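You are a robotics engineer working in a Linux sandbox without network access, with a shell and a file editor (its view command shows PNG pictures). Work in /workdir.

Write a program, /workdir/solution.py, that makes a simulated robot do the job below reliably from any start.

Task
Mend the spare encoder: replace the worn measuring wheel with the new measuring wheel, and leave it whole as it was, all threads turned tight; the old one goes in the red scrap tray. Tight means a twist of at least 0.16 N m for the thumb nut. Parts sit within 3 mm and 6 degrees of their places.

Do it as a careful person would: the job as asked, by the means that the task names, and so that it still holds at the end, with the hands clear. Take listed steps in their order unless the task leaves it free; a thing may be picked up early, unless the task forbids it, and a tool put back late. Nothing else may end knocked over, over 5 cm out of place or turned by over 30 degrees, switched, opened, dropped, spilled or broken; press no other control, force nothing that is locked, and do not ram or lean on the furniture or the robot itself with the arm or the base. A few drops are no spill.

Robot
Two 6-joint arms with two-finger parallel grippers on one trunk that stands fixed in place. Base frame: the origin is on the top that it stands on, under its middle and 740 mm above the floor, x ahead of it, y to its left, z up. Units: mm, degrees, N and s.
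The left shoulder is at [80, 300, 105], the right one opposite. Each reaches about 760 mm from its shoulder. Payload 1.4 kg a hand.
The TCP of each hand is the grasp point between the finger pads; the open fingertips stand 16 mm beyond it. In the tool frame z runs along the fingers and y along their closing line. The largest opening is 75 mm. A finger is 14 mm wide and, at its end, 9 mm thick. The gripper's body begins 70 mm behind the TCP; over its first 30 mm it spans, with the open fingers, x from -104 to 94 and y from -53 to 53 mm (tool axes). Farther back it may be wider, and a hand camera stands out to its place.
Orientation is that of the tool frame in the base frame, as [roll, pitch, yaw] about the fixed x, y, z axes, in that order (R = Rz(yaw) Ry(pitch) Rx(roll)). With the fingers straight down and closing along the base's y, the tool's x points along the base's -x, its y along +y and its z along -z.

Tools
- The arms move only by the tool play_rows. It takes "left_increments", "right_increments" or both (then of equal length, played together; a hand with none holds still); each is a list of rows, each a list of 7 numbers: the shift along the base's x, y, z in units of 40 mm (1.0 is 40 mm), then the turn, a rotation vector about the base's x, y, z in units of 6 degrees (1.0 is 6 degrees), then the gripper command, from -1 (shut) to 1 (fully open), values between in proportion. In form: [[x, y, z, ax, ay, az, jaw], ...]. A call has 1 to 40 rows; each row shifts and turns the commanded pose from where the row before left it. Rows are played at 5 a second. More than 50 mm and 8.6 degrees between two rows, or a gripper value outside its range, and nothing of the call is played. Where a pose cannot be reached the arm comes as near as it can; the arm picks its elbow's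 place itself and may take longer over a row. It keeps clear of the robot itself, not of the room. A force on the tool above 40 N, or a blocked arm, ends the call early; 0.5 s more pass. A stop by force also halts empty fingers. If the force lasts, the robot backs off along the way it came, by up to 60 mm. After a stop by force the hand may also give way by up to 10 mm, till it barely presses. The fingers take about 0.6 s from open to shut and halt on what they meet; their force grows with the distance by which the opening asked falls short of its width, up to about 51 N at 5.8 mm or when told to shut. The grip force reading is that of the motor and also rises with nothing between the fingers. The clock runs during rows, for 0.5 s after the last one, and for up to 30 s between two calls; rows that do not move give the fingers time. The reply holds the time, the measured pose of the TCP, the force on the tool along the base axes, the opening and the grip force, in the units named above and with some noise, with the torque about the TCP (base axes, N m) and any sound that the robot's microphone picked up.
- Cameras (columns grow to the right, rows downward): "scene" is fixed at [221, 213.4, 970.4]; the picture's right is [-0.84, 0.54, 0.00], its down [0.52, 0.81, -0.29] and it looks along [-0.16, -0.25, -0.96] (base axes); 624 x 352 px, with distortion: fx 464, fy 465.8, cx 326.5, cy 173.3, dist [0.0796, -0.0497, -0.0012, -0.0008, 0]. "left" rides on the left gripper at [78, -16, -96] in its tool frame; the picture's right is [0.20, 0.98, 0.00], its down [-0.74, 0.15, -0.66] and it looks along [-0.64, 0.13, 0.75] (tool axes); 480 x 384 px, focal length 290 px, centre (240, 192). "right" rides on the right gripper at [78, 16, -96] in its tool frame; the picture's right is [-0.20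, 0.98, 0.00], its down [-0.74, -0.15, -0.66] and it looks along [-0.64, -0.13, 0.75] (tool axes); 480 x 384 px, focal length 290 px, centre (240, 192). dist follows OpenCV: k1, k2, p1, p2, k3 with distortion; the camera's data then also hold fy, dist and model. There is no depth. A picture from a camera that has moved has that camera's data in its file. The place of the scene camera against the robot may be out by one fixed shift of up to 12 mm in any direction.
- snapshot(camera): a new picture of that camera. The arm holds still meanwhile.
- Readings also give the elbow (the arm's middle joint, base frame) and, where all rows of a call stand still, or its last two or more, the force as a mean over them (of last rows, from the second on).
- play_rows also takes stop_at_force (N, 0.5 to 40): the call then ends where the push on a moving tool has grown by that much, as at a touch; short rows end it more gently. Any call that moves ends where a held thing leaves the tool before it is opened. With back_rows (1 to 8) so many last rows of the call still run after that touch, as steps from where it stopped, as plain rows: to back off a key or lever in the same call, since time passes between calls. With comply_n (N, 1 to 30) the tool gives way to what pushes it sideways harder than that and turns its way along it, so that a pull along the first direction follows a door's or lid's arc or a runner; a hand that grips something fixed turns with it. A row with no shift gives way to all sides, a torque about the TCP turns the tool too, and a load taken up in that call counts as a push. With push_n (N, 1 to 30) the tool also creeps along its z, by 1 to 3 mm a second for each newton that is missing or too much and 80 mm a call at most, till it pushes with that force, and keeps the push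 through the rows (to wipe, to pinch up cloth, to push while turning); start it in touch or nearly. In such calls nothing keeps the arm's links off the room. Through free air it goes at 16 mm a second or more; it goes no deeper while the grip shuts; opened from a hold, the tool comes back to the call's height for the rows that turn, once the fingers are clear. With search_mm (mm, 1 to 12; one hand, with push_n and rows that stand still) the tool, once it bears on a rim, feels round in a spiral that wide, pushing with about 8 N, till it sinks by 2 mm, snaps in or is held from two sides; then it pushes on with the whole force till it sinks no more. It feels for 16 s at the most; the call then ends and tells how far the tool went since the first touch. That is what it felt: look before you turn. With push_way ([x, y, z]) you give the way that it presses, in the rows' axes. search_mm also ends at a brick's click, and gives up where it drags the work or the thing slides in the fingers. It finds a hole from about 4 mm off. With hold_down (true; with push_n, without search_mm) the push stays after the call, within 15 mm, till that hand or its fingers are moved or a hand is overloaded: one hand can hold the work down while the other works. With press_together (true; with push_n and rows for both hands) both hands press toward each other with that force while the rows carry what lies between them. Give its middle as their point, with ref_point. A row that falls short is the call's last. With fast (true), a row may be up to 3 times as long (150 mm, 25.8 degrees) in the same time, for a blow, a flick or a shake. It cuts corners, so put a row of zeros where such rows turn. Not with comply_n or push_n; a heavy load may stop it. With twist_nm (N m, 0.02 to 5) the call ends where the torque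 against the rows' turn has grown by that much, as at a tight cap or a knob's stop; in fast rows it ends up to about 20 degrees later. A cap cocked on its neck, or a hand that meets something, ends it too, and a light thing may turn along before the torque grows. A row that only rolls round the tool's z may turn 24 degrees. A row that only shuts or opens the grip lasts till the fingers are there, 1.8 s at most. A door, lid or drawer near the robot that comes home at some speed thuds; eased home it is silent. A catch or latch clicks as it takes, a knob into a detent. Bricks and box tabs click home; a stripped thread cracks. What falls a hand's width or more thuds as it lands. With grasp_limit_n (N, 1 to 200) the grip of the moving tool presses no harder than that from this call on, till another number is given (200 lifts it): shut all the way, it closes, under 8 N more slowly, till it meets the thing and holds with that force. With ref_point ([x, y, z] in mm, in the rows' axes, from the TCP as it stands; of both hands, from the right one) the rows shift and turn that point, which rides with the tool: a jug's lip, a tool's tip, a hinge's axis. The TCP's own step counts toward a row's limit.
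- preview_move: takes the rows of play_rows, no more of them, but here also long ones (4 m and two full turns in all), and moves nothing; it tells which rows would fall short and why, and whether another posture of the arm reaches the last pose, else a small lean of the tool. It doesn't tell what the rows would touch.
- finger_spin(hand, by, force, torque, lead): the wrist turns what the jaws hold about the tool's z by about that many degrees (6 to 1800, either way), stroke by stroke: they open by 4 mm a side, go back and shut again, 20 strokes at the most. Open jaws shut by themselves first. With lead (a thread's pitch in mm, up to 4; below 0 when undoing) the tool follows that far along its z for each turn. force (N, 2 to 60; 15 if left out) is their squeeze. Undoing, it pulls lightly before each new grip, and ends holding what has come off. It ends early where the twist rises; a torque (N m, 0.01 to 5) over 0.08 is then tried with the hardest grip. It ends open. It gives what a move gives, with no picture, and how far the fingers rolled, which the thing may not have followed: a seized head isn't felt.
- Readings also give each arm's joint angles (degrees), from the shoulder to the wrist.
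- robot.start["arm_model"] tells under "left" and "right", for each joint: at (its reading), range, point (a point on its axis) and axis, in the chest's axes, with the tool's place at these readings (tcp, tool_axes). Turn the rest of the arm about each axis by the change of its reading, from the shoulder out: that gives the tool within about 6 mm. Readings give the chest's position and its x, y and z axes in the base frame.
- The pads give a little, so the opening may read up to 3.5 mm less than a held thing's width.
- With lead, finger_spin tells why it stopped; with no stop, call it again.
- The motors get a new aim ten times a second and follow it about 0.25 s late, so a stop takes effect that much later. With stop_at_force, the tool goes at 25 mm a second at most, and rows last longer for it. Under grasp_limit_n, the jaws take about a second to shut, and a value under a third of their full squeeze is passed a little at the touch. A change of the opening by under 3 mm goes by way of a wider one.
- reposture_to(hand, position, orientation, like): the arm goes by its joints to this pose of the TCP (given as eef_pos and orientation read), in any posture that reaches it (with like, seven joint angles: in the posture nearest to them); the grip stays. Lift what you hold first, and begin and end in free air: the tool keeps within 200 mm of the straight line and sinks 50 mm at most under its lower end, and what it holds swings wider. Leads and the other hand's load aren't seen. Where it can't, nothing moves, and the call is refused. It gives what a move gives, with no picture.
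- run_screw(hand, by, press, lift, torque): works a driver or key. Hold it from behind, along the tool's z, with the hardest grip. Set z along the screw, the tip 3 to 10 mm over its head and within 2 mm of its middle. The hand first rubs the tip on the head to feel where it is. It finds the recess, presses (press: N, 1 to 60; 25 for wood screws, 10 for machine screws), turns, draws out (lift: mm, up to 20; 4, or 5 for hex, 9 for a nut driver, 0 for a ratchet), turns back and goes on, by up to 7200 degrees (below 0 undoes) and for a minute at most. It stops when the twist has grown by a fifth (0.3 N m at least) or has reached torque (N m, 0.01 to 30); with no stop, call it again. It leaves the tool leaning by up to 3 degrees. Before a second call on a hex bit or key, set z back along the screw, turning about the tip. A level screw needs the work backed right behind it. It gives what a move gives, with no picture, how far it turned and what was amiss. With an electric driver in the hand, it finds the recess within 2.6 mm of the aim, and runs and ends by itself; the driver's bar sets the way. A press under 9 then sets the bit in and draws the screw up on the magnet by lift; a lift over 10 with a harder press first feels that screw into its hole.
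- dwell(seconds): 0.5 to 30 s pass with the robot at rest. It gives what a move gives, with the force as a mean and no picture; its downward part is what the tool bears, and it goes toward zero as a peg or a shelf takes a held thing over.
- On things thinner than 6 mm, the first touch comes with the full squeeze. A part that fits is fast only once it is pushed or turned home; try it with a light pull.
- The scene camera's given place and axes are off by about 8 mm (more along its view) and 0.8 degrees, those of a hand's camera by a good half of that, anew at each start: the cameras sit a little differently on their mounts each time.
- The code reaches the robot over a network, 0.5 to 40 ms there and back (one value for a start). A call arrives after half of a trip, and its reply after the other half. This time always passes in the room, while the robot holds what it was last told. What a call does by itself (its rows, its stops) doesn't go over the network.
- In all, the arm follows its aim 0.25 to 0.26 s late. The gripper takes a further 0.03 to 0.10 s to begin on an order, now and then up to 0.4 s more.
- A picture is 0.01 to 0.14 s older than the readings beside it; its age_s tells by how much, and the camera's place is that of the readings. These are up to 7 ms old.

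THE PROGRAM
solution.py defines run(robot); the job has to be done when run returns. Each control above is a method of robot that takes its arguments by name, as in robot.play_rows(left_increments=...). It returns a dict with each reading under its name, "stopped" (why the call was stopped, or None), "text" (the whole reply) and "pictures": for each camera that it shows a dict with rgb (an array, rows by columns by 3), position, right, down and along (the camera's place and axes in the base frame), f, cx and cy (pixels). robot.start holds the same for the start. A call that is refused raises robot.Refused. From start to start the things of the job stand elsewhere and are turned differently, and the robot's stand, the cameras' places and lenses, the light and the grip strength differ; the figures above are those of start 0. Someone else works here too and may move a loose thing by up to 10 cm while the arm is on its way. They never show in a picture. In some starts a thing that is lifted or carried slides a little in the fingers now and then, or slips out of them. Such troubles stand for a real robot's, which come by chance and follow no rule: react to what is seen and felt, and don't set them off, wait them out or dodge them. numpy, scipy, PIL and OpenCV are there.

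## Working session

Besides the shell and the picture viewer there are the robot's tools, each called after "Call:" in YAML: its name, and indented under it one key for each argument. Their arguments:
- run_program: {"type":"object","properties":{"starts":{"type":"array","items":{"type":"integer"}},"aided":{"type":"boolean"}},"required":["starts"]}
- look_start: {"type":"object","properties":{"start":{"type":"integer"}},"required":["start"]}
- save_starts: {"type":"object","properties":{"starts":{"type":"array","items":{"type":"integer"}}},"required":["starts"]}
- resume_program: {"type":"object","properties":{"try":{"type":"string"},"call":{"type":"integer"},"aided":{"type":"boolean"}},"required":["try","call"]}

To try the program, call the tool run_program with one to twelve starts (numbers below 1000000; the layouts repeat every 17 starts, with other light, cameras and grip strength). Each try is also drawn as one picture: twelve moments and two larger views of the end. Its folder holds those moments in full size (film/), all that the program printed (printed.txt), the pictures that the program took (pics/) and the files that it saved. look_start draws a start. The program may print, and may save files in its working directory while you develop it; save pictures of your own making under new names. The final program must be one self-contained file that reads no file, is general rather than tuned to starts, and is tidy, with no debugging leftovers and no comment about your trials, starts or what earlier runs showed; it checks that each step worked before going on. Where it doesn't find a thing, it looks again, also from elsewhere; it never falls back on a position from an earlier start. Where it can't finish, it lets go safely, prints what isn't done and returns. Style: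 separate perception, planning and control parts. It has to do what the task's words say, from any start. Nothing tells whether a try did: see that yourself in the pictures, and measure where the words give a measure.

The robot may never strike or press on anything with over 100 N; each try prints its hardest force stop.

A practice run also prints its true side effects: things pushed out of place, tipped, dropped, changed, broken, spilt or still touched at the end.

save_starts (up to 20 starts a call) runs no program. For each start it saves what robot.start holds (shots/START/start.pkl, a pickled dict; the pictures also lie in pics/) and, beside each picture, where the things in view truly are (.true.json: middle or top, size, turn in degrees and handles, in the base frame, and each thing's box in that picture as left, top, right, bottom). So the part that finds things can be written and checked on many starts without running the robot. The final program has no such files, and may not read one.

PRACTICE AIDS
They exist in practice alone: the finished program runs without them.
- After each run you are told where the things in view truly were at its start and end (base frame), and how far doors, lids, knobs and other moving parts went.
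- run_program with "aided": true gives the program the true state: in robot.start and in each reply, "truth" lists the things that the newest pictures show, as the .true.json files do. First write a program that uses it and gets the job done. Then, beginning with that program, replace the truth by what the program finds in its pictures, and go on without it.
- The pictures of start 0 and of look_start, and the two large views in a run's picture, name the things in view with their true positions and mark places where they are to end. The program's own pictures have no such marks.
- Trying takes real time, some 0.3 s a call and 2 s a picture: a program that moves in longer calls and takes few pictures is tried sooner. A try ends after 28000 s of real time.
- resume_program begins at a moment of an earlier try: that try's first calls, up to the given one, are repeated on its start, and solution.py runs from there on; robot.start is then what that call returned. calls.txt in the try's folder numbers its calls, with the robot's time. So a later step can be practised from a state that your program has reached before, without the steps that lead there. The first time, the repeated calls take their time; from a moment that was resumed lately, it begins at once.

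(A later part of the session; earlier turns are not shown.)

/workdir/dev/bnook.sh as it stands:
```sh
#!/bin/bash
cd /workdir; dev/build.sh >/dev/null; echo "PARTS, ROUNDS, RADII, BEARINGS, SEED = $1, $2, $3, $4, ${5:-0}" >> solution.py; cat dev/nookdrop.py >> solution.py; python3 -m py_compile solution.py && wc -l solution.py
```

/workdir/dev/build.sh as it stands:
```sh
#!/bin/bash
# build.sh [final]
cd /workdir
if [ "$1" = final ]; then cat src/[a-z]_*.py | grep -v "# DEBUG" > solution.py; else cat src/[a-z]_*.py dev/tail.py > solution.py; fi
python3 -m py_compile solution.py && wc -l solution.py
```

```bash
cd /workdir && cat src/z_job.py | sed -n 1,330p
```

```text
# =====================================================================================
# The job
# =====================================================================================

TRIES = 12
STROKE, MOST_STROKES = 120.0, 32
SNUG_TWIST, FINAL_TWIST = 0.15, 0.4     # both beyond what the joints' friction shows


class Job:
    def __init__(self, robot):
        self.robot = robot
        self.hands = [Hand(robot, "left"), Hand(robot, "right")]
        self.hand = self.fitter = self.hands[0]     # the one at work, and the one that takes the encoder apart
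        self.layout = Layout({hand.side: hand.foot for hand in self.hands}, extent_of(self.hand.rest, self.hand.foot))
        self.backdrop = None                        # the scene at the start, less all that is loose
        self.attempt = 0                            # how often the present step has failed

    # ----- moving

    def hands_for(self, place, wanted=None):
        """The hands, the better placed one first; the one that is wanted has a head start."""
        return sorted(self.hands, key=lambda hand: length(place - hand.foot) - 220 * (hand is wanted))

    def route(self, target, *onward):
        """A way to the target that the arm can follow, and on through the other poses, or None."""
        hand = self.hand
        for way in self.layout.routes(hand.side, hand.tool, target, hand.hang + hand.droop):
            reached, within_reach = hand.preview(*way, *onward)
            if reached == len(way) + len(onward):
                return way
            if onward and (reached >= len(way) - 1 or not within_reach):     # no other way would help
                break
        return None

    def travel(self, way):
        hitch = self.hand.travel(way) if way else "no way found"
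        if hitch:
            raise Retry(f"the {self.hand.side} arm did not get through ({hitch})")

    def go(self, target):
        self.travel(self.route(target))

    def go_to_rest(self):
        hand, rest = self.hand, nudged(self.hand.rest, self.layout.origin)
        if length(place_of(hand.tool) - place_of(rest)) > 30:
            while (way := self.route(rest)) is None and hand.trail:     # the only way out may be the way in
                way_in = hand.trail.pop()
                hand.move(*(self.layout.passable(hand.side, tool, hand.hang + hand.droop) for tool in way_in[::-1]))
            self.travel(way)
        hand.trail.clear()

    def use(self, hand):
        """Put this hand to work, with the other one out of its way."""
        if hand is not self.hand:
            self.go_to_rest()
            self.hand = hand

    def withdraw(self):
        """Rise clear of everything, letting go of whatever is fast."""
        hand = self.hand
        if hand.asked_opening == SHUT and not hand.load:
            hand.grip(opening_for(hand.opening))
        if hand.rise(self.layout.safe_height(place_of(hand.tool), hand.hang), speed=40):
            return
        if self.layout.from_axis(place_of(hand.tool)) > 60:
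            hand.sidestep()
        elif hand.load and hand.carried[2, 3] < STUD_TOP and self.layout.from_axis(place_of(hand.carried)) < 10:
            hand.move(hand.tool)
            hand.release()
            self.withdraw()

    def natural_heading(self):
        """The hand's heading at the encoder; a step that is begun anew comes from another side."""
        return self.layout.outward(self.hand.side, self.layout.on_axis(0)) + (0, 15, -15)[self.attempt % 3]

    def hover(self, tools, height, onward=(0, 0, 0)):
        """Go to above the first of these poses that the arm can work at, by way of its rest if need be.

        The work may lead on by a shift.  Returns that pose, or None.
        """
        for tool in tools[:40]:
            outward = 6 * direction(self.layout.outward(self.hand.side, place_of(tool)))
            nearby = (nudged(tool, shift) for shift in (-outward, outward, np.add(onward, (0, 0, -6))))
            way = self.route(raised(tool, height), tool, *nearby)
            if way:
                print("hover", self.hand.side, place_of(tool), "heading", round(wrapped(heading_of(tool) - bearing(outward))), "lean", round(lean_of(tool)), "rank", [t is tool for t in tools].index(True))  # DEBUG
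                self.travel(way)
                return tool
        if tools and self.hand.trail:
            self.go_to_rest()
            return self.hover(tools, height, onward)
        return None

    def hover_with_load(self, place, height):
        """Go to above a place; returns the tool's pose for laying the load down there."""
        hand = self.hand
        tools = self.layout.put_downs(hand.side, hand.load, hand.hold, opening_for(hand.opening), place)
        tool = self.hover(tools, height)
        if tool is None:
            raise Retry(f"the {hand.side} arm finds no way to lay the {hand.load.name} down")
        return tool

    # ----- looking

    def scene_view(self):
        picture = Picture(self.robot.snapshot(camera="scene")["pictures"]["scene"])
        picture.backdrop = self.backdrop
        for hand in self.hands:
            for points in hand.outlines():
                picture.cover(carry(inverse(picture.stated_pose), points))
        return picture, picture.stated_pose

    def wide_views(self):
        """Pictures of the table with their cameras, from above and from the hands, as these turn to several sides."""
        self.go_to_rest()
        yield self.scene_view()
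        for hand in [self.hand] if self.hand.load else self.hands:
            self.use(hand)
            yield hand.look(), hand.camera
            for swing in (0, 40, 80, 120):
                heading = -np.sign(hand.foot[1]) * swing
                lookout = tool_pose(self.layout.foot(hand.side) + 165 * direction(heading) + [0, 0, 135], heading)
                if self.route(lookout):
                    self.go(lookout)
                    yield hand.look(), hand.camera
                    yield self.scene_view()

    def spot(self, thing, picture, camera):
        """Where a picture shows a thing lying on the table, or None."""
        hand, layout = self.hand, self.layout
        for place, solids in layout.fixtures()[:None if picture.backdrop is None else 1]:
            cover_solids(picture, camera, place, solids)
        if hand.load:
            cover_solids(picture, camera, hand.carried, hand.load.solids)
        view = TopView(picture, camera, thing.height / 2)
        place = view.spot(thing, layout.likelihood(thing, view.fixtures_show))
        print("spot", thing.name, place, round(view.best, 2))  # DEBUG
        return place

    def search(self, thing, *views):
        """Find a thing on the table, in these views or else in further ones."""
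        for picture, camera in chain(views, self.wide_views()):
            place = self.spot(thing, picture, camera)
            if place is not None:
                self.layout.places[thing] = place
                return
        self.layout.ruled_out.clear()
        raise Retry(f"the {thing.name} is nowhere to be seen")

    def locate(self, part):
        """Find a part that is not where it was, on the spindle or on the table."""
        self.use(self.fitter)
        self.visit_encoder(part)
        if part not in self.layout.places:
            self.search(part)

    def calibrate(self, hand):
        """Find how the camera sits on a hand, against other backgrounds if need be."""
        picture = Picture(self.robot.start["pictures"][hand.side])
        for turn in (25, -25, 50):
            fit = find_mount(picture, hand.side, hand.opening)
            print("mount", fit.share, difference(hand.mount, fit.pose))  # DEBUG
            if fit.share > 0.8:
                hand.mount = fit.pose
                return
            hand.move(nudged(hand.rest, turn=(0, 0, -np.sign(hand.foot[1]) * turn)))
            picture = hand.look(with_fingers=True)
        raise Trouble(f"the {hand.side} camera does not make out its own fingers")

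    def survey(self):
        layout, first = self.layout, Picture(self.robot.start["pictures"]["scene"])
        layout.origin = TopView(first, first.stated_pose, 0).robot_place(layout.feet.values())
        for hand in self.hands:
            self.calibrate(hand)
            hand.learn(nudged(hand.reading, layout.origin))
        backdrop, overhead = self.scene_view()
        for picture, camera in self.wide_views():
            view = TopView(picture, camera, PLATE_TOP)
            plate = view.plate()
            if plate is not None:
                break
        else:
            raise Trouble("the encoder is nowhere to be seen")
        layout.settle_on(plate, view.room())
        print("encoder", place_of(plate), layout.origin)  # DEBUG
        self.fitter = min(self.hands, key=lambda hand: layout.from_axis(layout.foot(hand.side)))
        for thing in (TRAY, NEW_WHEEL):
            self.search(thing, (picture, camera))
            cover_solids(backdrop, overhead, pose(layout.places[thing]), [(1.4 * thing.radius, 0, thing.height)])
        self.backdrop = backdrop

    def sight_load(self, picture):
        """Measure how the part sits in the fingers."""
        hand, part = self.hand, self.hand.load
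        if abs(lean_of(stance_with(hand.hold))) < MOST_LEAN:
            fit = find_held(picture, hand.mount, part, hand.hold)
            print("held", part.name, round(fit.share, 2), fit.support, place_of(fit.pose), fit.pose[:2, 2] * 57.3)  # DEBUG
            if fit.share > 0.65:
                hand.hold = fit.pose
            if part.hex_bore:
                turned, contrast = find_bore(picture, hand.mount, hand.hold)
                print("bore in hand", round(difference(hand.hold, turned)[5], 1), round(contrast, 1))  # DEBUG
                if contrast > 14:
                    hand.hold = turned
        cover_solids(picture, hand.mount, hand.hold, part.solids)

    def sight_encoder(self, missing=None, least_majority=20):
        """Correct the hand's pose by a look at the encoder, and see whether a missing part is on its spindle."""
        hand, layout = self.hand, self.layout
        picture = hand.look()
        if hand.load:
            self.sight_load(picture)
        stacks = [layout.stack]
        if missing and missing.hex_bore and not layout.stack:
            stacks += [[(missing, height)] for height in (missing.seat, SHAFT_TOP)]
        fits = [find_encoder(picture, hand.camera, layout.encoder, stack) for stack in stacks]
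        fit = max(fits, key=lambda fit: (fit.share >= 0.7, fit.majority))
        if fit.share < 0.7 or fit.majority < least_majority:
            print("bad fix", round(fit.share, 2), fit.support)  # DEBUG
            raise Retry("the encoder was not made out")
        hand.learn(layout.encoder @ inverse(fit.pose) @ hand.tool)
        print("fix", hand.error, round(fit.share, 2), fit.support)  # DEBUG
        if missing:
            height = find_on_spindle(picture, hand.camera, layout.encoder, missing)
            if height is not None:
                layout.places[missing] = layout.on_axis(height)

    def visit_encoder(self, missing=None):
        """Look at the encoder from above, and once more if the hand proves to be far from there."""
        for least_majority in (12, 20):
            self.go(tool_pose(self.layout.on_axis(160), self.natural_heading(), 12))
            believed = self.hand.tool
            self.sight_encoder(missing, least_majority)
            if length(difference(believed, self.hand.tool)[:2]) < 15:
                break

    def give_up_place(self, part, picture):
        """A part is not where it was thought to be; the picture may show it elsewhere."""
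        self.layout.ruled_out.append(self.layout.places.pop(part))
        place = self.spot(part, picture, self.hand.camera)
        if place is not None:
            self.layout.places[part] = place
        raise Retry(f"the {part.name} is not where it was")

    def sight_on_table(self, part, expected, span):
        """Measure the pose of a loose part within span pixels of where it is expected."""
        picture, camera = self.hand.look(), self.hand.camera
        if is_upright(expected):
            fit = find_part(picture, camera, part, expected, (10, 10, 4, 1.5, 1.5), span)
            least_share = np.interp(lean_of(self.hand.tool), (10, 35), (0.6, 0.45))     # a flat view blurs the rings
        else:
            cover_solids(picture, camera, self.layout.encoder, encoder_solids(self.layout.stack))
            fit, least_share = find_outline(picture, camera, part, expected, span + 10), 0.42
        print("table", part.name, part.footing(fit.pose), round(tilt_of(fit.pose)), round(bearing(fit.pose[:3, 2])), round(fit.share, 2), round(fit.support))  # DEBUG
        if fit.share < least_share:
            self.give_up_place(part, picture)
        self.layout.ruled_out.clear()
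        self.layout.places[part] = part.footing(fit.pose)
        return picture, pose(place_of(fit.pose)) if is_upright(expected) else part.settled(fit.pose)

    def study(self, part):
        """The pose of a loose part, or None if the hand cannot get a look at it.

        A part that may lie any way up is looked at from two sides.
        """
        hand, layout, views = self.hand, self.layout, []
        if part not in layout.tumbled:
            return pose(layout.places[part])
        hand.asked_opening = FULL_OPENING
        for _ in range(4):
            place = layout.places[part]
            tools = [tool for tool in layout.viewpoints(hand.side, part)
                     if not views or abs(wrapped(heading_of(tool) - heading_of(hand.tool))) > 40]
            if len(views) == 2 or self.hover(tools, 0) is None:
                break
            picture = hand.look()
            seen = self.spot(part, picture, hand.camera)
            if seen is not None and not views and length((seen - place)[:2]) < 80:
                layout.places[part] = seen
            if length(layout.places[part] - place) < 25:
                views.append((picture, hand.camera))
        if not views:
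            return None
        found = find_lying(views, part, layout.places[part])
        if found is None:
            self.give_up_place(part, views[-1][0])
        return part.settled(found)

    # ----- taking and putting

    def lower_round(self, part, grip, floor=-np.inf):
        """Bring the open fingers down round a part; by feel, if they must come close to what it lies on."""
        hand = self.hand
        hand.lower(grip, grip[2, 3] - 3.5 * (lowest_tip(grip) < floor + 3), step=6)
        miss = difference(hand.tool, grip)
        print("miss", miss, round(hand.surplus, 1))  # DEBUG
        hand.ease_off()
        if length(miss[:2]) > 4 or miss[2] < -4:
            raise Retry(f"the fingers did not get down to the {part.name}")

    def pull_clear(self, part):
        """Draw a part that no grip reaches along the table, and have the step begun anew."""
        layout = self.layout
        for hand in self.hands_for(layout.places[part]):
            self.use(hand)
            if (found := self.study(part)) is None:
                continue
            way, hand.asked_opening = layout.way_out(part, part.footing(found)), HOOK_OPENING
            if (hook := self.hover(layout.hooks(hand.side, part, found), 40, 0.6 * PULL * way)) is None:
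                continue
            hook = nudged(hook, part.middle(self.sight_on_table(part, found, 50)[1]) - part.middle(found))
            hand.lower(hook, hook[2, 3] + 14, step=12)
            hand.lower(hook, hook[2, 3] - 9, step=4)
            print("hooked", difference(hand.tool, hook), round(hand.surplus, 1), way)  # DEBUG
            layout.failed_grips.append(hook)
            if hand.height < hook[2, 3] + 8:
                layout.places[part] += hand.drag(way, PULL)
                raise Retry(f"the {part.name} had first to be drawn out of a corner")
            self.withdraw()
        layout.ruled_out.append(layout.places.pop(part))
        raise Retry(f"what looks like the {part.name} lies out of reach")

    def reach_for_loose(self, part, wanted):
        """Bring a hand over a part on the table; returns the part's pose and the grip."""
        layout = self.layout
        for hand in self.hands_for(layout.places[part], wanted):
            self.use(hand)
```

```bash
cd /workdir && cat src/z_job.py | sed -n 330,620p; cat dev/nookdrop.py; cat dev/tail.py
```

```text
            self.use(hand)
            if (found := self.study(part)) is not None:
                hand.asked_opening = opening_for(part.width_when(found))
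                if (grip := self.hover(layout.grips(hand.side, part, found), 50)) is not None:
                    return found, grip
        return self.pull_clear(part)

    def take_from_table(self, part, wanted):
        expected, grip = self.reach_for_loose(part, wanted)
        hand, layout = self.hand, self.layout
        picture, found = self.sight_on_table(part, expected, 50)
        flat = None
        if part.hex_bore and is_upright(found):
            flat = bearing(find_bore(picture, hand.camera, found)[0][:3, 0])
        fallback = nudged(grip, part.middle(found) - part.middle(expected))
        grip = self.hover([*layout.grips(hand.side, part, found, flat, grip)[:30], fallback], 40)
        if grip is None:
            self.pull_clear(part)
        layout.failed_grips.append(grip)
        hand.lower(grip, grip[2, 3] + 17, step=12)
        shift = part.middle(self.sight_on_table(part, found, 14)[1]) - part.middle(found)
        grip, found = nudged(grip, shift), nudged(found, shift)
        if layout.clearance(hand.side, grip, layout.obstacles(part, part.footing(found)), hand.opening) < 6:
            hand.grip(part.width_when(found) + 9)
        self.lower_round(part, grip, part.lowest(found))
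        del layout.places[part]
        layout.laid.discard(part)
        hand.grasp(part, found @ pose(turn=(0, 0, bearing(hand.tool[:3, 1] @ found[:3, :3]))))
        layout.failed_grips.clear()
        hand.rise(grip[2, 3] + 20)
        self.sight_load(hand.look())

    def reach_for_seated(self, part, heading):
        hand, layout = self.hand, self.layout
        hand.asked_opening = opening_for(part.grip_width)
        self.visit_encoder()
        grip = tool_at(layout.places[part], heading, stance_for(part, part.grip_lean))
        hand.move(raised(grip, layout.safe_height(place_of(grip), FINGER_REACH) - grip[2, 3]))
        hand.lower(grip, grip[2, 3] + 18, step=12)
        self.sight_encoder()
        self.lower_round(part, grip)
        return grip

    def lift_off(self, part):
        hand, layout = self.hand, self.layout
        self.reach_for_seated(part, square_heading(self.natural_heading(), layout.shaft_flat))
        hand.grasp(part, pose(layout.places.pop(part), (0, 0, layout.shaft_flat)))
        self.lift_clear()

    def lift_clear(self):
        hand = self.hand
        if not hand.rise(STUD_TOP + 6 + hand.hang, speed=30):
            raise Retry(f"the {hand.load.name} does not come off the spindle")

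    def take(self, part, hand):
        """Get a part into this hand, in the grip that suits the work on the encoder."""
        if self.layout.on_spindle(part):
            self.use(hand)
            return self.unscrew() if part is NUT else self.lift_off(part)
        for _ in range(6):
            self.take_from_table(part, hand)
            if self.hand is hand and self.grip_is_true():
                return None
            self.lay_aside(hand)
        raise Retry(f"the {part.name} does not sit well in the fingers")

    def grip_is_true(self):
        hand, stance = self.hand, stance_with(self.hand.hold)
        if hand.load is WORN_WHEEL:
            return abs(wrapped(lean_of(stance), 180)) < 25
        askew = difference(stance_for(hand.load, hand.load.grip_lean), stance)
        return length(askew[3:]) < 10 and length(askew[:3]) < 7

    def set_down(self, tool):
        """Lower the load at this pose of the tool until it is borne, and let go; returns the load's pose."""
        hand, part, layout = self.hand, self.hand.load, self.layout
        hand.lower(tool, tool[2, 3] + 20, step=15)
        if not hand.lower(tool, tool[2, 3] - 15, step=5):
            raise Retry(f"nothing bears the {part.name}")
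        laid = hand.carried
        print("set down", part.footing(laid), round(tilt_of(laid)))  # DEBUG
        layout.places[part] = part.footing(laid) * [1, 1, 0]
        layout.tumbled = layout.tumbled | {part} if tilt_of(laid) > 15 else layout.tumbled - {part}
        hand.ease_off()
        hand.release()
        layout.laid.add(part)
        hand.rise(hand.height + 30)
        return laid

    def lay_aside(self, next_hand):
        """Lay what is held on the table, where that hand can take it."""
        self.set_down(self.hover_with_load(self.layout.parking_place(self.hand.side, next_hand.side), 30))

    def put_in_tray(self):
        hand, part, layout = self.hand, self.hand.load, self.layout
        for _ in range(5):
            expected = layout.places[TRAY]
            tool = self.hover_with_load(expected + [0, 0, TRAY.floor], 85)
            picture = hand.look()
            self.sight_load(picture)
            self.search(TRAY, (picture, hand.camera))
            if length(layout.places[TRAY] - expected) < 12 and length((place_of(hand.tool) - expected)[:2]) < 40:
                laid = self.set_down(nudged(tool, layout.places[TRAY] - expected))
                way_up = pose(turn=(180 * (tilt_of(laid) > 90), 0, 0))
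                at_rest = part.set_on(layout.places[part] + [0, 0, TRAY.floor], way_up)
                picture, _ = self.sight_on_table(part, at_rest, 30)
                return self.search(TRAY, (picture, hand.camera))
        raise Retry("the tray's place stays uncertain")

    # ----- work on the spindle

    def pose_on_axis(self, height, heading):
        """The tool's pose, near this heading, that holds the load upright on the encoder's axis."""
        hand = self.hand
        angle = heading - heading_of(hand.tool) + bearing(hand.carried[:3, 0])
        if hand.load.hex_bore:
            angle += wrapped(self.layout.shaft_flat - angle, 60)
        return pose(self.layout.on_axis(height), (0, 0, angle)) @ inverse(hand.hold)

    def bring_over_stud(self, heading):
        """Line the load up just above the stud; returns the tool's pose there."""
        hand = self.hand
        self.go(self.pose_on_axis(STUD_TOP + 12 + hand.droop, heading))
        for _ in range(2):
            self.sight_encoder()
            if not self.grip_is_true():
                raise Retry(f"the {hand.load.name} has slid in the fingers")
            line = self.pose_on_axis(STUD_TOP + 5, heading_of(hand.tool))
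            hand.lower(line, line[2, 3], step=4)
        print("miss", difference(hand.tool, line))  # DEBUG
        hand.settle(line, 1.2, 1.5)
        return line

    def slide_on(self):
        hand, part = self.hand, self.hand.load
        line, heights = self.bring_over_stud(self.natural_heading()), []
        for _ in range(8):
            hand.lower(line, part.seat + hand.hang - 6, gain=0.5)
            height = hand.carried[2, 3]
            print("gap", round(height - part.seat, 1), difference(hand.tool, line))  # DEBUG
            stalled = sum(earlier < height + 1 for earlier in heights)
            heights.append(height)
            if stalled > 2 or self.layout.from_axis(place_of(hand.carried)) > 7:
                break
            # A wheel that binds on the shaft is twisted by the fingers, and slides home when they open.
            if height < (max(part.seat + 4.5, SHAFT_TOP - 2) if stalled else part.seat + 1.5):
                return self.let_go_on_spindle(part)
            if stalled and height > STUD_TOP - 5:
                hand.learn_depth(STUD_TOP)
                self.lift_clear()
                line, heights = self.bring_over_stud(self.natural_heading()), []
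            elif stalled == 2 and part.hex_bore and height < SHAFT_TOP + 7:
                hand.roll_till_it_sinks()
                line = nudged(line, turn=(0, 0, heading_of(hand.tool) - heading_of(line)), pivot=self.layout.on_axis(0))
            else:
                hand.wiggle(3, 5, 1.5)
        raise Retry(f"the {part.name} does not go down the spindle")

    def let_go_on_spindle(self, part):
        if self.hand.load:
            self.hand.release()
        self.withdraw()
        self.layout.places.pop(part, None)
        self.visit_encoder(part)
        if not self.layout.seated(part):
            raise Retry(f"the {part.name} does not sit in its place")

    def unscrew(self):
        hand = self.hand
        grip = self.reach_for_seated(NUT, self.natural_heading() - STROKE / 2)
        hand.grip(SHUT)
        lead = difference(grip, hand.aim)
        del self.layout.places[NUT]
        for _ in range(MOST_STROKES):
            hand.move(*hand.turning(STROKE))
            if hand.comes_up():
                hand.load, hand.hold = NUT, inverse(stance_for(NUT, NUT.grip_lean))
                return self.lift_clear()
            grip = raised(grip, PITCH * STROKE / 360)
            lead = hand.regrip(grip, lead, opening_for(NUT.grip_width))
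        raise Retry("the thumb nut does not come off")

    def start_thread(self, heading):
        """Press the nut on the stud and turn it until a light pull no longer lifts it."""
        hand = self.hand
        for _ in range(4):
            line = self.bring_over_stud(heading)
            hand.lower(line, NUT.seat + hand.hang, step=3, gain=0.4)
            print("nut at", place_of(hand.carried) - self.layout.on_axis(0))  # DEBUG
            hand.move(*hand.turning(-STROKE))
            print("nut at", place_of(hand.carried) - self.layout.on_axis(0))  # DEBUG
            hand.relax()
            if not hand.comes_up():
                hand.load = None
                return
            self.lift_clear()
        raise Retry("the thumb nut does not take the thread")

    def screw_on(self):
        hand, heading = self.hand, self.natural_heading() + STROKE / 2
        self.start_thread(heading)
        stance = stance_for(NUT, NUT.grip_lean)
        grip, lead = tool_at(self.layout.on_axis(THREAD_START), heading, stance), np.zeros(6)
        for _ in range(MOST_STROKES):
            lead = hand.regrip(grip, lead, opening_for(NUT.grip_width))
            if hand.move(*hand.turning(-STROKE), twist_nm=SNUG_TWIST):
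                hand.regrip(nudged(grip, turn=(0, 0, -40)), lead, opening_for(NUT.grip_width))
                before = heading_of(hand.tool)  # DEBUG
                hitch = hand.move(*hand.turning(-70, 2), twist_nm=FINAL_TWIST)
                print("final", _, hitch, before - heading_of(hand.tool))  # DEBUG
                if hitch and "torque" in hitch:
                    return self.let_go_on_spindle(NUT)
            grip = raised(grip, -min(PITCH * STROKE / 360, grip[2, 3] - NUT.seat - stance[2, 3]))
        raise Retry("the thumb nut does not come tight")

    # ----- the steps, each of which can begin from wherever its part is

    def take_off(self, part):
        if self.layout.from_axis(self.layout.places[part]) < 80:
            self.take(part, self.fitter)
            self.lay_aside(self.fitter)

    def scrap(self, part):
        """A part that has fallen into the tray is set down in it properly, if it can be got hold of."""
        if not self.layout.in_tray(part) or (part not in self.layout.laid and self.attempt < 5):
            self.take(part, self.hands_for(self.layout.places[TRAY])[0])
            self.put_in_tray()
        if not self.layout.in_tray(part):
            raise Retry(f"the {part.name} is not in the tray")

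    def fit(self, part):
        """A part that has caught on the spindle is taken off, since it can be gripped truly only on the table."""
        if not self.layout.seated(part):
            self.take_off(part)
            self.take(part, self.fitter)
            self.slide_on()

    def fasten(self, part):
        self.take(part, self.fitter)
        self.screw_on()

    def free_hand(self):
        self.withdraw()
        if self.hand.load:
            self.lay_aside(self.fitter)

    def persist(self, step, part):
        for self.attempt in range(TRIES):
            try:
                if self.attempt:
                    self.free_hand()
                if self.attempt > 1:
                    self.go_to_rest()
                if part not in self.layout.places:
                    self.locate(part)
                return step(part)
            except Retry as reason:
                print(f"Setback: {reason}.")
                self.layout.tumbled.add(part)
        raise Trouble(f"it failed {TRIES} times")

    def put_down_here(self):
        hand = self.hand
        if hand.load:
            self.set_down(raised(hand.tool, -hand.load.lowest(hand.carried)))

    def clear_off(self):
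        """Leave the hands empty and away from the work, as far as that can be done."""
        for action in (self.free_hand, self.go_to_rest, self.put_down_here, self.go_to_rest):
            try:
                action()
            except (Retry, Trouble, self.robot.Refused) as reason:
                print(f"The {self.hand.side} hand could not be cleared: {reason}.")


def run(robot):
    job = Job(robot)
    steps = [("take off", job.take_off, NUT), ("take off", job.take_off, WASHER), ("scrap", job.scrap, WORN_WHEEL),
             ("fit", job.fit, NEW_WHEEL), ("refit", job.fit, WASHER), ("tighten", job.fasten, NUT)]
    try:
        job.survey()
        while steps:
            job.persist(*steps[0][1:])
            steps.pop(0)
    except Exception as reason:     # whatever went wrong, the hands must still let go and clear off
        print(f"Stopped: {reason}.  Not done:", "; ".join(f"{verb} the {part.name}" for verb, _, part in steps))
    job.clear_off()
    if not steps:
        print("Done: the new wheel is on, the thumb nut is tight and the worn wheel is in the tray.")

# practice only: drops near the bare spindle, then recovery
def _job(robot):
    import random
    job = Job(robot); job.survey(); lay = job.layout
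    random.seed(int(robot.start['pictures']['scene']['rgb'].sum()) + SEED)
    def truth(part):
        key = {'thumb nut': 'thumb', 'washer': 'clamp', 'worn wheel': 'worn', 'new wheel': 'new'}[part.name]
        t = [x for x in robot.snapshot(camera='scene').get('truth') or [] if x['name'].startswith(key)]
        return ([int(v) for v in t[0]['centre']], t[0]['tilt']) if t else None
    def grab(part):
        job.take_off(part); job.take(part, job.fitter)
    for step, part in ((job.take_off, NUT), (job.take_off, WASHER), (job.scrap, WORN_WHEEL)): job.persist(step, part)
    for part in PARTS:
        try:
            job.persist(grab, part)
            for k in range(ROUNDS):
                hand = job.hand
                for _ in range(30):
                    where = lay.on_axis(0) + random.uniform(*RADII) * direction(random.uniform(*BEARINGS))
                    tool = tool_at(where + [0, 0, STUD_TOP + 12 + hand.droop], lay.outward(hand.side, where) + random.uniform(-40, 10), stance_with(hand.hold))
                    if lay.clearance(hand.side, tool, [lay.trunk_cylinder()]) > 8 and job.route(tool): break
                try: job.go(tool)
                except Retry as r: print('Natural', r)
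                hand.load = None; hand.grip(opening_for(hand.opening)); robot.dwell(seconds=3)
                job.withdraw(); job.go_to_rest(); lay.tumbled.add(part)
                t0, n0, t = hand.reply['t'], len(robot.log), truth(part); print('Dropped', part.name, where - lay.origin, '->', t)
                if t and t[0][2] < -50: return
                job.persist(grab, part); print('Recovered', part.name, 'attempts', job.attempt + 1, 'time', round(job.hand.reply['t'] - t0), 'calls', len(robot.log) - n0)
            job.lay_aside(job.fitter); job.persist(job.fit, part) if part is not NUT else 0
        except Trouble as r:
            job.free_hand(); job.go_to_rest(); print('LOST', part.name, truth(part)); return
    job.clear_off()


# ---------------- development only ----------------
import pickle as _pickle, time as _time
np.set_printoptions(precision=1, suppress=True, linewidth=170)
class _Rec:
    def __init__(s, robot):
        s.r = robot; s.start = robot.start; s.log = [('start', {}, robot.start)]; s.Refused = robot.Refused; s.out = open('trace.txt', 'w')
    def __getattr__(s, n):
        f = getattr(s.r, n)
        def g(**k):
            import sys
            o = f(**k); s.log.append((n, k, o)); names = []; fr = sys._getframe(1)
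            while fr and fr.f_code.co_name != 'run': names.append(fr.f_code.co_name); fr = fr.f_back
            line = f"{len(s.log)-1} {'<'.join(x for x in names if x not in ('play', 'move', '_job'))[:48]} "
            if 'left_eef_pos' in o:
                h = 'right' if 'right_increments' in k or k.get('hand') == 'right' else 'left'
                rows = k.get(h + '_increments'); d = np.sum(rows, 0)[:6] * [40, 40, 40, 6, 6, 6] if rows else ''
                line += f"t{o['t']} {h[0]} d{d} p{o[h+'_eef_pos']} o{o[h+'_orientation']} F{o[h+'_wrist_force']} Mz{o[h+'_moment'][2]} w{o[h+'_grip_width']} g{o[h+'_grasp_force']} "
                line += ' | '.join(l for l in o['text'].split('\n') if not l.startswith(('left_', 'right_', 'chest', 't:', 'left joints', 'right joints')))
            elif n == 'snapshot':
                t = o.get('truth') or []; t = t['things'] if isinstance(t, dict) else t
                line += k['camera'] + ' ' + '; '.join(f"{x['name'][:5]} {[int(v) for v in x['centre']]} y{x['yaw']:.0f} t{x['tilt']}" for x in t if 'centre' in x and 'tray' not in x['name'])
            else: line += o['text'][:200]
            print(line, file=s.out, flush=True)
            return o
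        return g
_job = run
def run(robot):
    import builtins
    rec = _Rec(robot); t0 = _time.time(); plain = builtins.print
    def both(*a, **k):
        if 'file' in k or str(a[0])[0].isupper(): plain(*a, **k)
        if 'file' not in k: plain('##', *a, file=rec.out, flush=True)
    globals()['print'] = both
    try: _job(rec)
    finally:
        _pickle.dump(rec.log, open('log.pkl', 'wb')); print('real time', round(_time.time() - t0))
```

```bash
cd /workdir && cat src/f_control.py
```

```text
# =====================================================================================
# Control: one hand, moved in the true frame
# =====================================================================================

ROW_SHIFT, ROW_TURN, MOST_ROWS = 40.0, 6.0, 40
MOST_LEAD = np.array([10, 10, 20, 4, 4, 4])
TOUCH_LEAD = 6.0            # the arm presses with about 1 N for each mm by which the command leads
DRAG_FORCE = 6.0
SHOULDER_HEIGHT = 105.0
BACKLASH = 10.0             # lead that friction may swallow where the way reverses


def between(start, end, shift_step, turn_step):
    """Evenly spaced poses after start, up to end."""
    change = difference(start, end)
    count = max(1, int(np.ceil(max(length(change[:3]) / shift_step, length(change[3:]) / turn_step))))
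    return [nudged(start, change[:3] * k / count, change[3:] * k / count) for k in range(1, count + 1)]


class Hand:
    """An arm with its gripper and camera."""

    def __init__(self, robot, side):
        self.robot, self.side, self.reply = robot, side, robot.start
        self.foot = np.array(robot.start["arm_model"][side]["point"][0], float) * [1, 1, 0]
        self.rest = self.command = self.reading
        self.asked_opening = FULL_OPENING
        self.mount = designed_mount(side)
        self.error, self.error_bearing = np.zeros(6), 0.0       # how far the tool truly lies from its reading
        self.lag = None                                         # how far it trails the command on its way down
        self.droop = 8.0                                        # and on its way up
        self.trail = []                                         # the routes by which it came from its rest
        self.load, self.hold = None, None                       # the part held, and its pose in the tool frame

    def read(self, name):
        return self.reply[f"{self.side}_{name}"]

    @property
    def reading(self):
        turn = Rotation.from_euler("xyz", self.read("orientation"), degrees=True).as_rotvec(degrees=True)
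        return pose(self.read("eef_pos"), turn)

    @property
    def opening(self):
        return self.read("grip_width")

    @property
    def tool(self):
        return self._corrected(self.reading, 1)

    @property
    def height(self):
        return self.tool[2, 3]

    @property
    def camera(self):
        return self.tool @ self.mount

    @property
    def aim(self):
        """The commanded pose in the true frame."""
        return self._corrected(self.command, 1)

    @property
    def carried(self):
        """The pose of the part held."""
        return self.tool @ self.hold

    @property
    def hang(self):
        """How far the fingertips or their load reach below the TCP."""
        return max(FINGER_REACH, self.height - self.load.lowest(self.carried) if self.load else 0)

    def _corrected(self, tool, sign):
        """The error added or taken off; its tilt swings round with the arm."""
        read_place = place_of(tool) - (self.error[:3] if sign < 0 else 0)
        swing = pose(turn=(0, 0, bearing(read_place - self.foot) - self.error_bearing))
        return nudged(tool, sign * self.error[:3], sign * carry(swing, self.error[3:]))

    def learn(self, true_tool):
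        self.error = difference(self.reading, true_tool)
        self.error_bearing = bearing(place_of(self.reading) - self.foot)

    def learn_depth(self, felt_height):
        """A touch tells the load's height, and with that its place along the camera's line of sight."""
        sight, surprise = place_of(self.carried) - place_of(self.camera), felt_height - self.carried[2, 3]
        self.hold = inverse(self.tool) @ nudged(self.carried, 0.7 * surprise * sight / sight[2])

    def look(self, with_fingers=False):
        picture = Picture(self.robot.snapshot(camera=self.side)["pictures"][self.side])
        if not with_fingers:
            cover_fingers(picture, self.mount, self.opening)
        return picture

    def _rows(self, steps):
        rows, last = [], self.command
        for target, opening in steps:
            command = self._corrected(target, -1)
            change = difference(last, command) / ([ROW_SHIFT] * 3 + [ROW_TURN] * 3)
            rows.append([*change.round(6).tolist(), float(np.clip(2 * opening / FULL_OPENING - 1, -1, 1))])
            last = command
        return {f"{self.side}_increments": rows}, last

    def play(self, steps, **options):
        """Play (true pose, opening) rows; returns why the call was cut short, or None."""
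        for first in range(0, len(steps), MOST_ROWS):
            batch = steps[first:first + MOST_ROWS]
            rows, self.command = self._rows(batch)
            self.asked_opening = batch[-1][1]
            self.reply = self.robot.play_rows(**rows, **options)
            hitch = self.reply["stopped"] or ("out of reach" if "out of reach" in self.reply["text"] else None)
            if hitch:
                self.command = self.reading
            if self.load and self.opening < self.load.grip_width - 9:
                part, self.load = self.load, None
                raise Retry(f"the {part.name} slipped out of the fingers")
            if hitch:
                return hitch
        return None

    def _steps(self, targets, speed, opening=None):
        steps, last = [], self.aim
        for target in targets:
            steps += between(last, target, speed / 5, 8.0)
            last = target
        return [(step, self.asked_opening if opening is None else opening) for step in steps]

    def preview(self, *targets):
        """Through how many of these poses the arm would get, and whether any posture of it reaches the last."""
        rows, _ = self._rows([(target, self.asked_opening) for target in targets])
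        verdict = self.robot.preview_move(**rows)["text"]
        shortfall = re.search(r"short.*?row (\d+)", verdict, re.DOTALL)
        return int(shortfall[1]) - 1 if shortfall else len(targets), "no clear posture" not in verdict

    def reaches(self, *targets):
        return self.preview(*targets)[0] == len(targets)

    def move(self, *targets, speed=120.0, **options):
        return self.play(self._steps(targets, speed), **options)

    def travel(self, route):
        self.lag = None
        self.trail.append(route)
        return self.move(*route, speed=150)

    def grip(self, opening, **options):
        return self.play([(self.aim, opening)] * 2, **options)

    def grasp(self, part, place):
        """Shut on a part that has this pose."""
        self.grip(SHUT)
        if not -6 < self.opening - part.width_when(place) < 2.5:
            self.grip(opening_for(max(part.width_when(place), self.opening)))
            raise Retry(f"the fingers missed the {part.name}")
        self.load, self.hold = part, inverse(self.tool) @ place
        self.hold[1, 3] = 0.0

    def release(self):
        self.relax()
        self.load = None
        self.grip(opening_for(self.opening + 2))

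    def _steer(self, target, shift, gain):
        """Move the command by a shift and by a share of what the tool misses the target by."""
        lead = difference(target, self.aim) + gain * difference(self.tool, target)
        lead = np.clip(lead, -MOST_LEAD, MOST_LEAD)
        lead[2] = self.aim[2, 3] + shift - target[2, 3]
        return self.move(nudged(target, lead[:3], lead[3:]))

    def settle(self, target, within=0.8, degrees=0.8, tries=5):
        """Lead the command on until friction has let the tool come to the target."""
        for _ in range(tries):
            miss = difference(self.tool, target)
            if length(miss[:2]) < within and abs(miss[2]) < 2 * within and length(miss[3:]) < degrees:
                return
            self._steer(target, 0.8 * miss[2], 0.8)

    def lower(self, line, height, step=4.0, gain=0.7):
        """Go down to a height along the vertical through a pose; tells whether something stopped the tool."""
        moving = False
        if self.lag is None:
            self.lag = self.height - self.aim[2, 3] + BACKLASH
        while self.height > height + 0.5:
            if self.surplus > TOUCH_LEAD:
                return True
            before, drop = self.height, min(step, self.height - height)
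            drop = drop if moving else max(drop, 2.0)
            if self._steer(line, -drop, gain if self.surplus < 2 else 0):
                return True
            moving = before - self.height > 0.7 * drop
            if moving:
                self.lag = self.height - self.aim[2, 3]
        return False

    @property
    def surplus(self):
        """How much farther the command has gone down than the tool has followed it."""
        return self.height - self.aim[2, 3] - (self.lag or 0)

    def relax(self):
        """Take the command back so far that the tool bears on nothing."""
        if self.surplus > 0:
            self.move(raised(self.aim, self.surplus + 1))

    def ease_off(self):
        """Lift the tool just clear of what it bears on, since fingers that scrape the table jolt the arm."""
        if self.surplus > 1.5:
            clear = self.height + 1.2
            self.relax()
            for _ in range(8):
                if self.height > clear:
                    break
                self.move(raised(self.aim, 1.5))

    def rise(self, height, speed=50.0):
        """Go straight up to at least this height; tells whether the tool got there."""
        self.lag = None
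        while self.height < height and self.aim[2, 3] - self.height < 20:
            goal = max(height + self.droop, self.aim[2, 3] + height - self.height) + 1
            if self.move(raised(self.aim, goal - self.aim[2, 3]), speed=speed):
                break
        return self.height > height - 3

    def wiggle(self, shift, roll, tilt):
        """Circle, roll and rock the load while it bears on something, to let it find its way."""
        centre, pivot = self.aim, place_of(self.aim @ self.hold)
        poses = [nudged(centre, size * shift * direction(60.0 * k),
                        size * tilt * direction(-45.0 * k) + [0, 0, size * roll * np.sin(k * np.pi / 6)], pivot)
                 for k, size in enumerate(np.interp(np.arange(25), (0, 3, 20, 24), (0, 1, 1, 0)))]
        self.play([(step, self.asked_opening) for step in poses])

    def drag(self, way, distance):
        """Bear lightly on what the fingertips touch and draw it along; returns how far it came."""
        def gone():
            return (carry(self.tool, (0, 0, FINGER_REACH)) - start) * [1, 1, 0]

        start = carry(self.tool, (0, 0, FINGER_REACH))
        for _ in range(12):
            lift, ahead = np.clip(0.5 * (self.read("wrist_force")[2] - DRAG_FORCE), -2, 4), nudged(self.aim, 12 * way)
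            if gone() @ way > distance or not self.reaches(ahead, raised(ahead, 30)):
                break
            if self.move(nudged(self.aim, 6 * way + [0, 0, lift])):
                break
        self.move(nudged(self.aim, min(0, difference(self.aim, self.tool)[:3] @ way) * way))
        return gone()

    def sidestep(self):
        """Leave a spot from which the robot allows no way straight up."""
        for angle in range(0, 360, 45):
            beside = nudged(self.aim, 12 * direction(angle) + [0, 0, 8])
            if self.reaches(beside, raised(beside, 30)):
                self.move(beside, raised(beside, 30), speed=40)
                return

    def roll_till_it_sinks(self):
        """Turn a hexagonal bore that bears on its shaft until the two match."""
        start = self.height
        for _ in range(16):
            self.move(*self.turning(4))
            if start - self.height > 2:
                return

    def turning(self, angle, rate=8.0):
        """Poses that turn the command about the upright axis of what is held, following the thread."""
        centre = place_of(self.aim) + (place_of(self.carried) - place_of(self.tool) if self.load else 0)
        count = int(np.ceil(abs(angle) / rate))
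        return [nudged(self.aim, (0, 0, PITCH * turn / 360), (0, 0, turn), centre)
                for turn in np.linspace(0, angle, count + 1)[1:]]

    def regrip(self, target, lead, opening):
        """Open, roll back to the target and shut again; returns a better lead for the next time."""
        self.load = None
        self.play([(self.aim, opening)] + self._steps([nudged(target, lead[:3], lead[3:])], 120, opening))
        lead = np.clip(lead + 0.6 * difference(self.tool, target), -MOST_LEAD, MOST_LEAD)
        self.settle(target, 2.0, 2.5, tries=2)
        self.grip(SHUT)
        return lead

    def comes_up(self):
        """Pull lightly on what is held; tells whether it followed."""
        start, before = self.aim, self.height
        self.move(raised(start, 14), speed=25)
        print("rise", round(self.height - before, 1))  # DEBUG
        if self.height - before > 4:
            return True
        self.move(start)
        return False

    def outlines(self):
        """Point sets whose hulls hold the gripper and the arm's links."""
        cube, ball = np.array(list(product((-1, 1), repeat=3))), cylinder_points(1, -0.7, 0.7)
        shoulder, elbow = np.array([self.foot + [0, 0, SHOULDER_HEIGHT], self.read("elbow")]) + self.error[:3]
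        wrist = carry(self.tool, (-45, 0, -240))
        return [carry(self.tool, cube * (140, 75, 130) + (10, 0, -110)),
                np.vstack([shoulder + 45 * ball, elbow + 60 * ball]), np.vstack([elbow + 60 * ball, wrist + 60 * ball])]
```

```bash
cd /workdir && dev/bnook.sh "(NEW_WHEEL,)" 3 "(15, 70)" "(110, 190)"
```

```text
2105 solution.py
```

Call:
run_program:
  starts: [424,408,410]
  aided: true

```text
start 424: the program ran to its end; ended at 1928 s after 4206 calls; force stops 0; side effects: none; picture: runs/059_start424/film.png
truly, at the start (base frame, mm): new measuring wheel middle [45.0, 153.0, 12.0], turned -36.0 degrees; clamp washer middle [130.0, 30.0, 95.0], turned -90.0 degrees; thumb nut middle [130.0, 30.0, 111.0], turned -90.0 degrees; worn measuring wheel middle [130.0, 30.0, 78.0], turned -90.0 degrees; red scrap tray top [167.0, -160.0, 4.0], turned -97.0 degrees; scrap tray middle [167.0, -160.0, 14.0], turned -97.0 degrees
truly, at the end (base frame, mm): new measuring wheel middle [130.0, 30.0, 78.0], turned -29.0 degrees; clamp washer middle [250.0, 131.0, 5.0], turned -76.0 degrees; thumb nut middle [203.0, 147.0, 11.0], turned -6.0 degrees; worn measuring wheel middle [178.0, -167.0, 16.0], turned -130.0 degrees; red scrap tray top [167.0, -160.0, 4.0], turned -97.0 degrees; scrap tray middle [167.0, -160.0, 14.0], turned -97.0 degrees
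Dropped new wheel [111.7  34.2   0. ] -> ([33, 80, 12], 180)
Setback: the new wheel had first to be drawn out of a corner.
Setback: the new wheel had first to be drawn out of a corner.
Recovered new wheel attempts 3 time 477 calls 1393
Dropped new wheel [110.2  50.1   0. ] -> ([58, 154, 12], 180)
Recovered new wheel attempts 1 time 259 calls 323
Dropped new wheel [101.4  53.3   0. ] -> ([64, 71, 13], 177)
Setback: the fingers did not get down to the new wheel.
Setback: the fingers did not get down to the new wheel.
Setback: the fingers did not get down to the new wheel.
Setback: the fingers did not get down to the new wheel.
Setback: the new wheel had first to be drawn out of a corner.
Setback: the new wheel had first to be drawn out of a corner.
Setback: the new wheel is not where it was.
Setback: the new wheel had first to be drawn out of a corner.
Setback: the left arm did not get through (out of reach).
Recovered new wheel attempts 10 time 728 calls 2188

start 408: the program ran to its end; ended at 793 s after 892 calls; force stops 0; side effects: none; picture: runs/059_start408/film.png
truly, at the start (base frame, mm): new measuring wheel middle [151.0, 184.0, 12.0], turned -57.0 degrees; clamp washer middle [130.0, 30.0, 95.0], turned -90.0 degrees; thumb nut middle [130.0, 30.0, 111.0], turned -90.0 degrees; worn measuring wheel middle [130.0, 30.0, 78.0], turned -90.0 degrees; red scrap tray top [245.0, -165.0, 4.0], turned -91.0 degrees; scrap tray middle [245.0, -165.0, 14.0], turned -91.0 degrees
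truly, at the end (base frame, mm): new measuring wheel middle [130.0, 30.0, 78.0], turned -150.0 degrees; clamp washer middle [263.0, 23.0, 5.0], turned -67.0 degrees; thumb nut middle [244.0, 107.0, 11.0], turned -22.0 degrees; worn measuring wheel middle [249.0, -167.0, 16.0], turned -111.0 degrees; red scrap tray top [245.0, -165.0, 4.0], turned -91.0 degrees; scrap tray middle [245.0, -165.0, 14.0], turned -91.0 degrees
Dropped new wheel [105.3  69.7   0. ] -> ([86, 133, 12], 0)
Recovered new wheel attempts 1 time 34 calls 29
Dropped new wheel [105.8  55.6   0. ] -> ([84, 106, 13], 177)
Recovered new wheel attempts 1 time 155 calls 142
Dropped new wheel [115.2  43.4   0. ] -> ([51, 138, 12], 180)
Setback: the new wheel had first to be drawn out of a corner.
Recovered new wheel attempts 2 time 185 calls 418

start 410: the program ran to its end; ended at 1099 s after 1022 calls; force stops 0; side effects: none; picture: runs/059_start410/film.png
truly, at the start (base frame, mm): new measuring wheel middle [172.0, 182.0, 12.0], turned -63.0 degrees; clamp washer middle [130.0, 30.0, 95.0], turned -90.0 degrees; thumb nut middle [130.0, 30.0, 111.0], turned -90.0 degrees; worn measuring wheel middle [130.0, 30.0, 78.0], turned -90.0 degrees; red scrap tray top [228.0, -104.0, 4.0], turned -117.0 degrees; scrap tray middle [228.0, -104.0, 14.0], turned -117.0 degrees
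truly, at the end (base frame, mm): new measuring wheel middle [130.0, 30.0, 78.0], turned -151.0 degrees; clamp washer middle [308.0, 35.0, 5.0], turned -72.0 degrees; thumb nut middle [285.0, 74.0, 13.0], turned 123.0 degrees; worn measuring wheel middle [229.0, -100.0, 16.0], turned -104.0 degrees; red scrap tray top [228.0, -104.0, 4.0], turned -117.0 degrees; scrap tray middle [228.0, -104.0, 14.0], turned -117.0 degrees
Dropped new wheel [111.6  29.    0. ] -> ([148, 85, 26], 125)
Recovered new wheel attempts 1 time 139 calls 142
Dropped new wheel [107.1  71.6   0. ] -> ([230, 112, 12], 0)
Recovered new wheel attempts 1 time 33 calls 29
Dropped new wheel [115.7  51.    0. ] -> ([104, 130, 12], 180)
Setback: the new wheel is not where it was.
Setback: the new wheel is not where it was.
Setback: the fingers did not get down to the new wheel.
Setback: the new wheel is not where it was.
Setback: the new wheel is not where it was.
Setback: the new wheel is not where it was.
Setback: the new wheel is not where it was.
Setback: the new wheel is not where it was.
Setback: the new wheel is not where it was.
Setback: the new wheel is not where it was.
Setback: the new wheel is not where it was.
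Recovered new wheel attempts 12 time 513 calls 555
```

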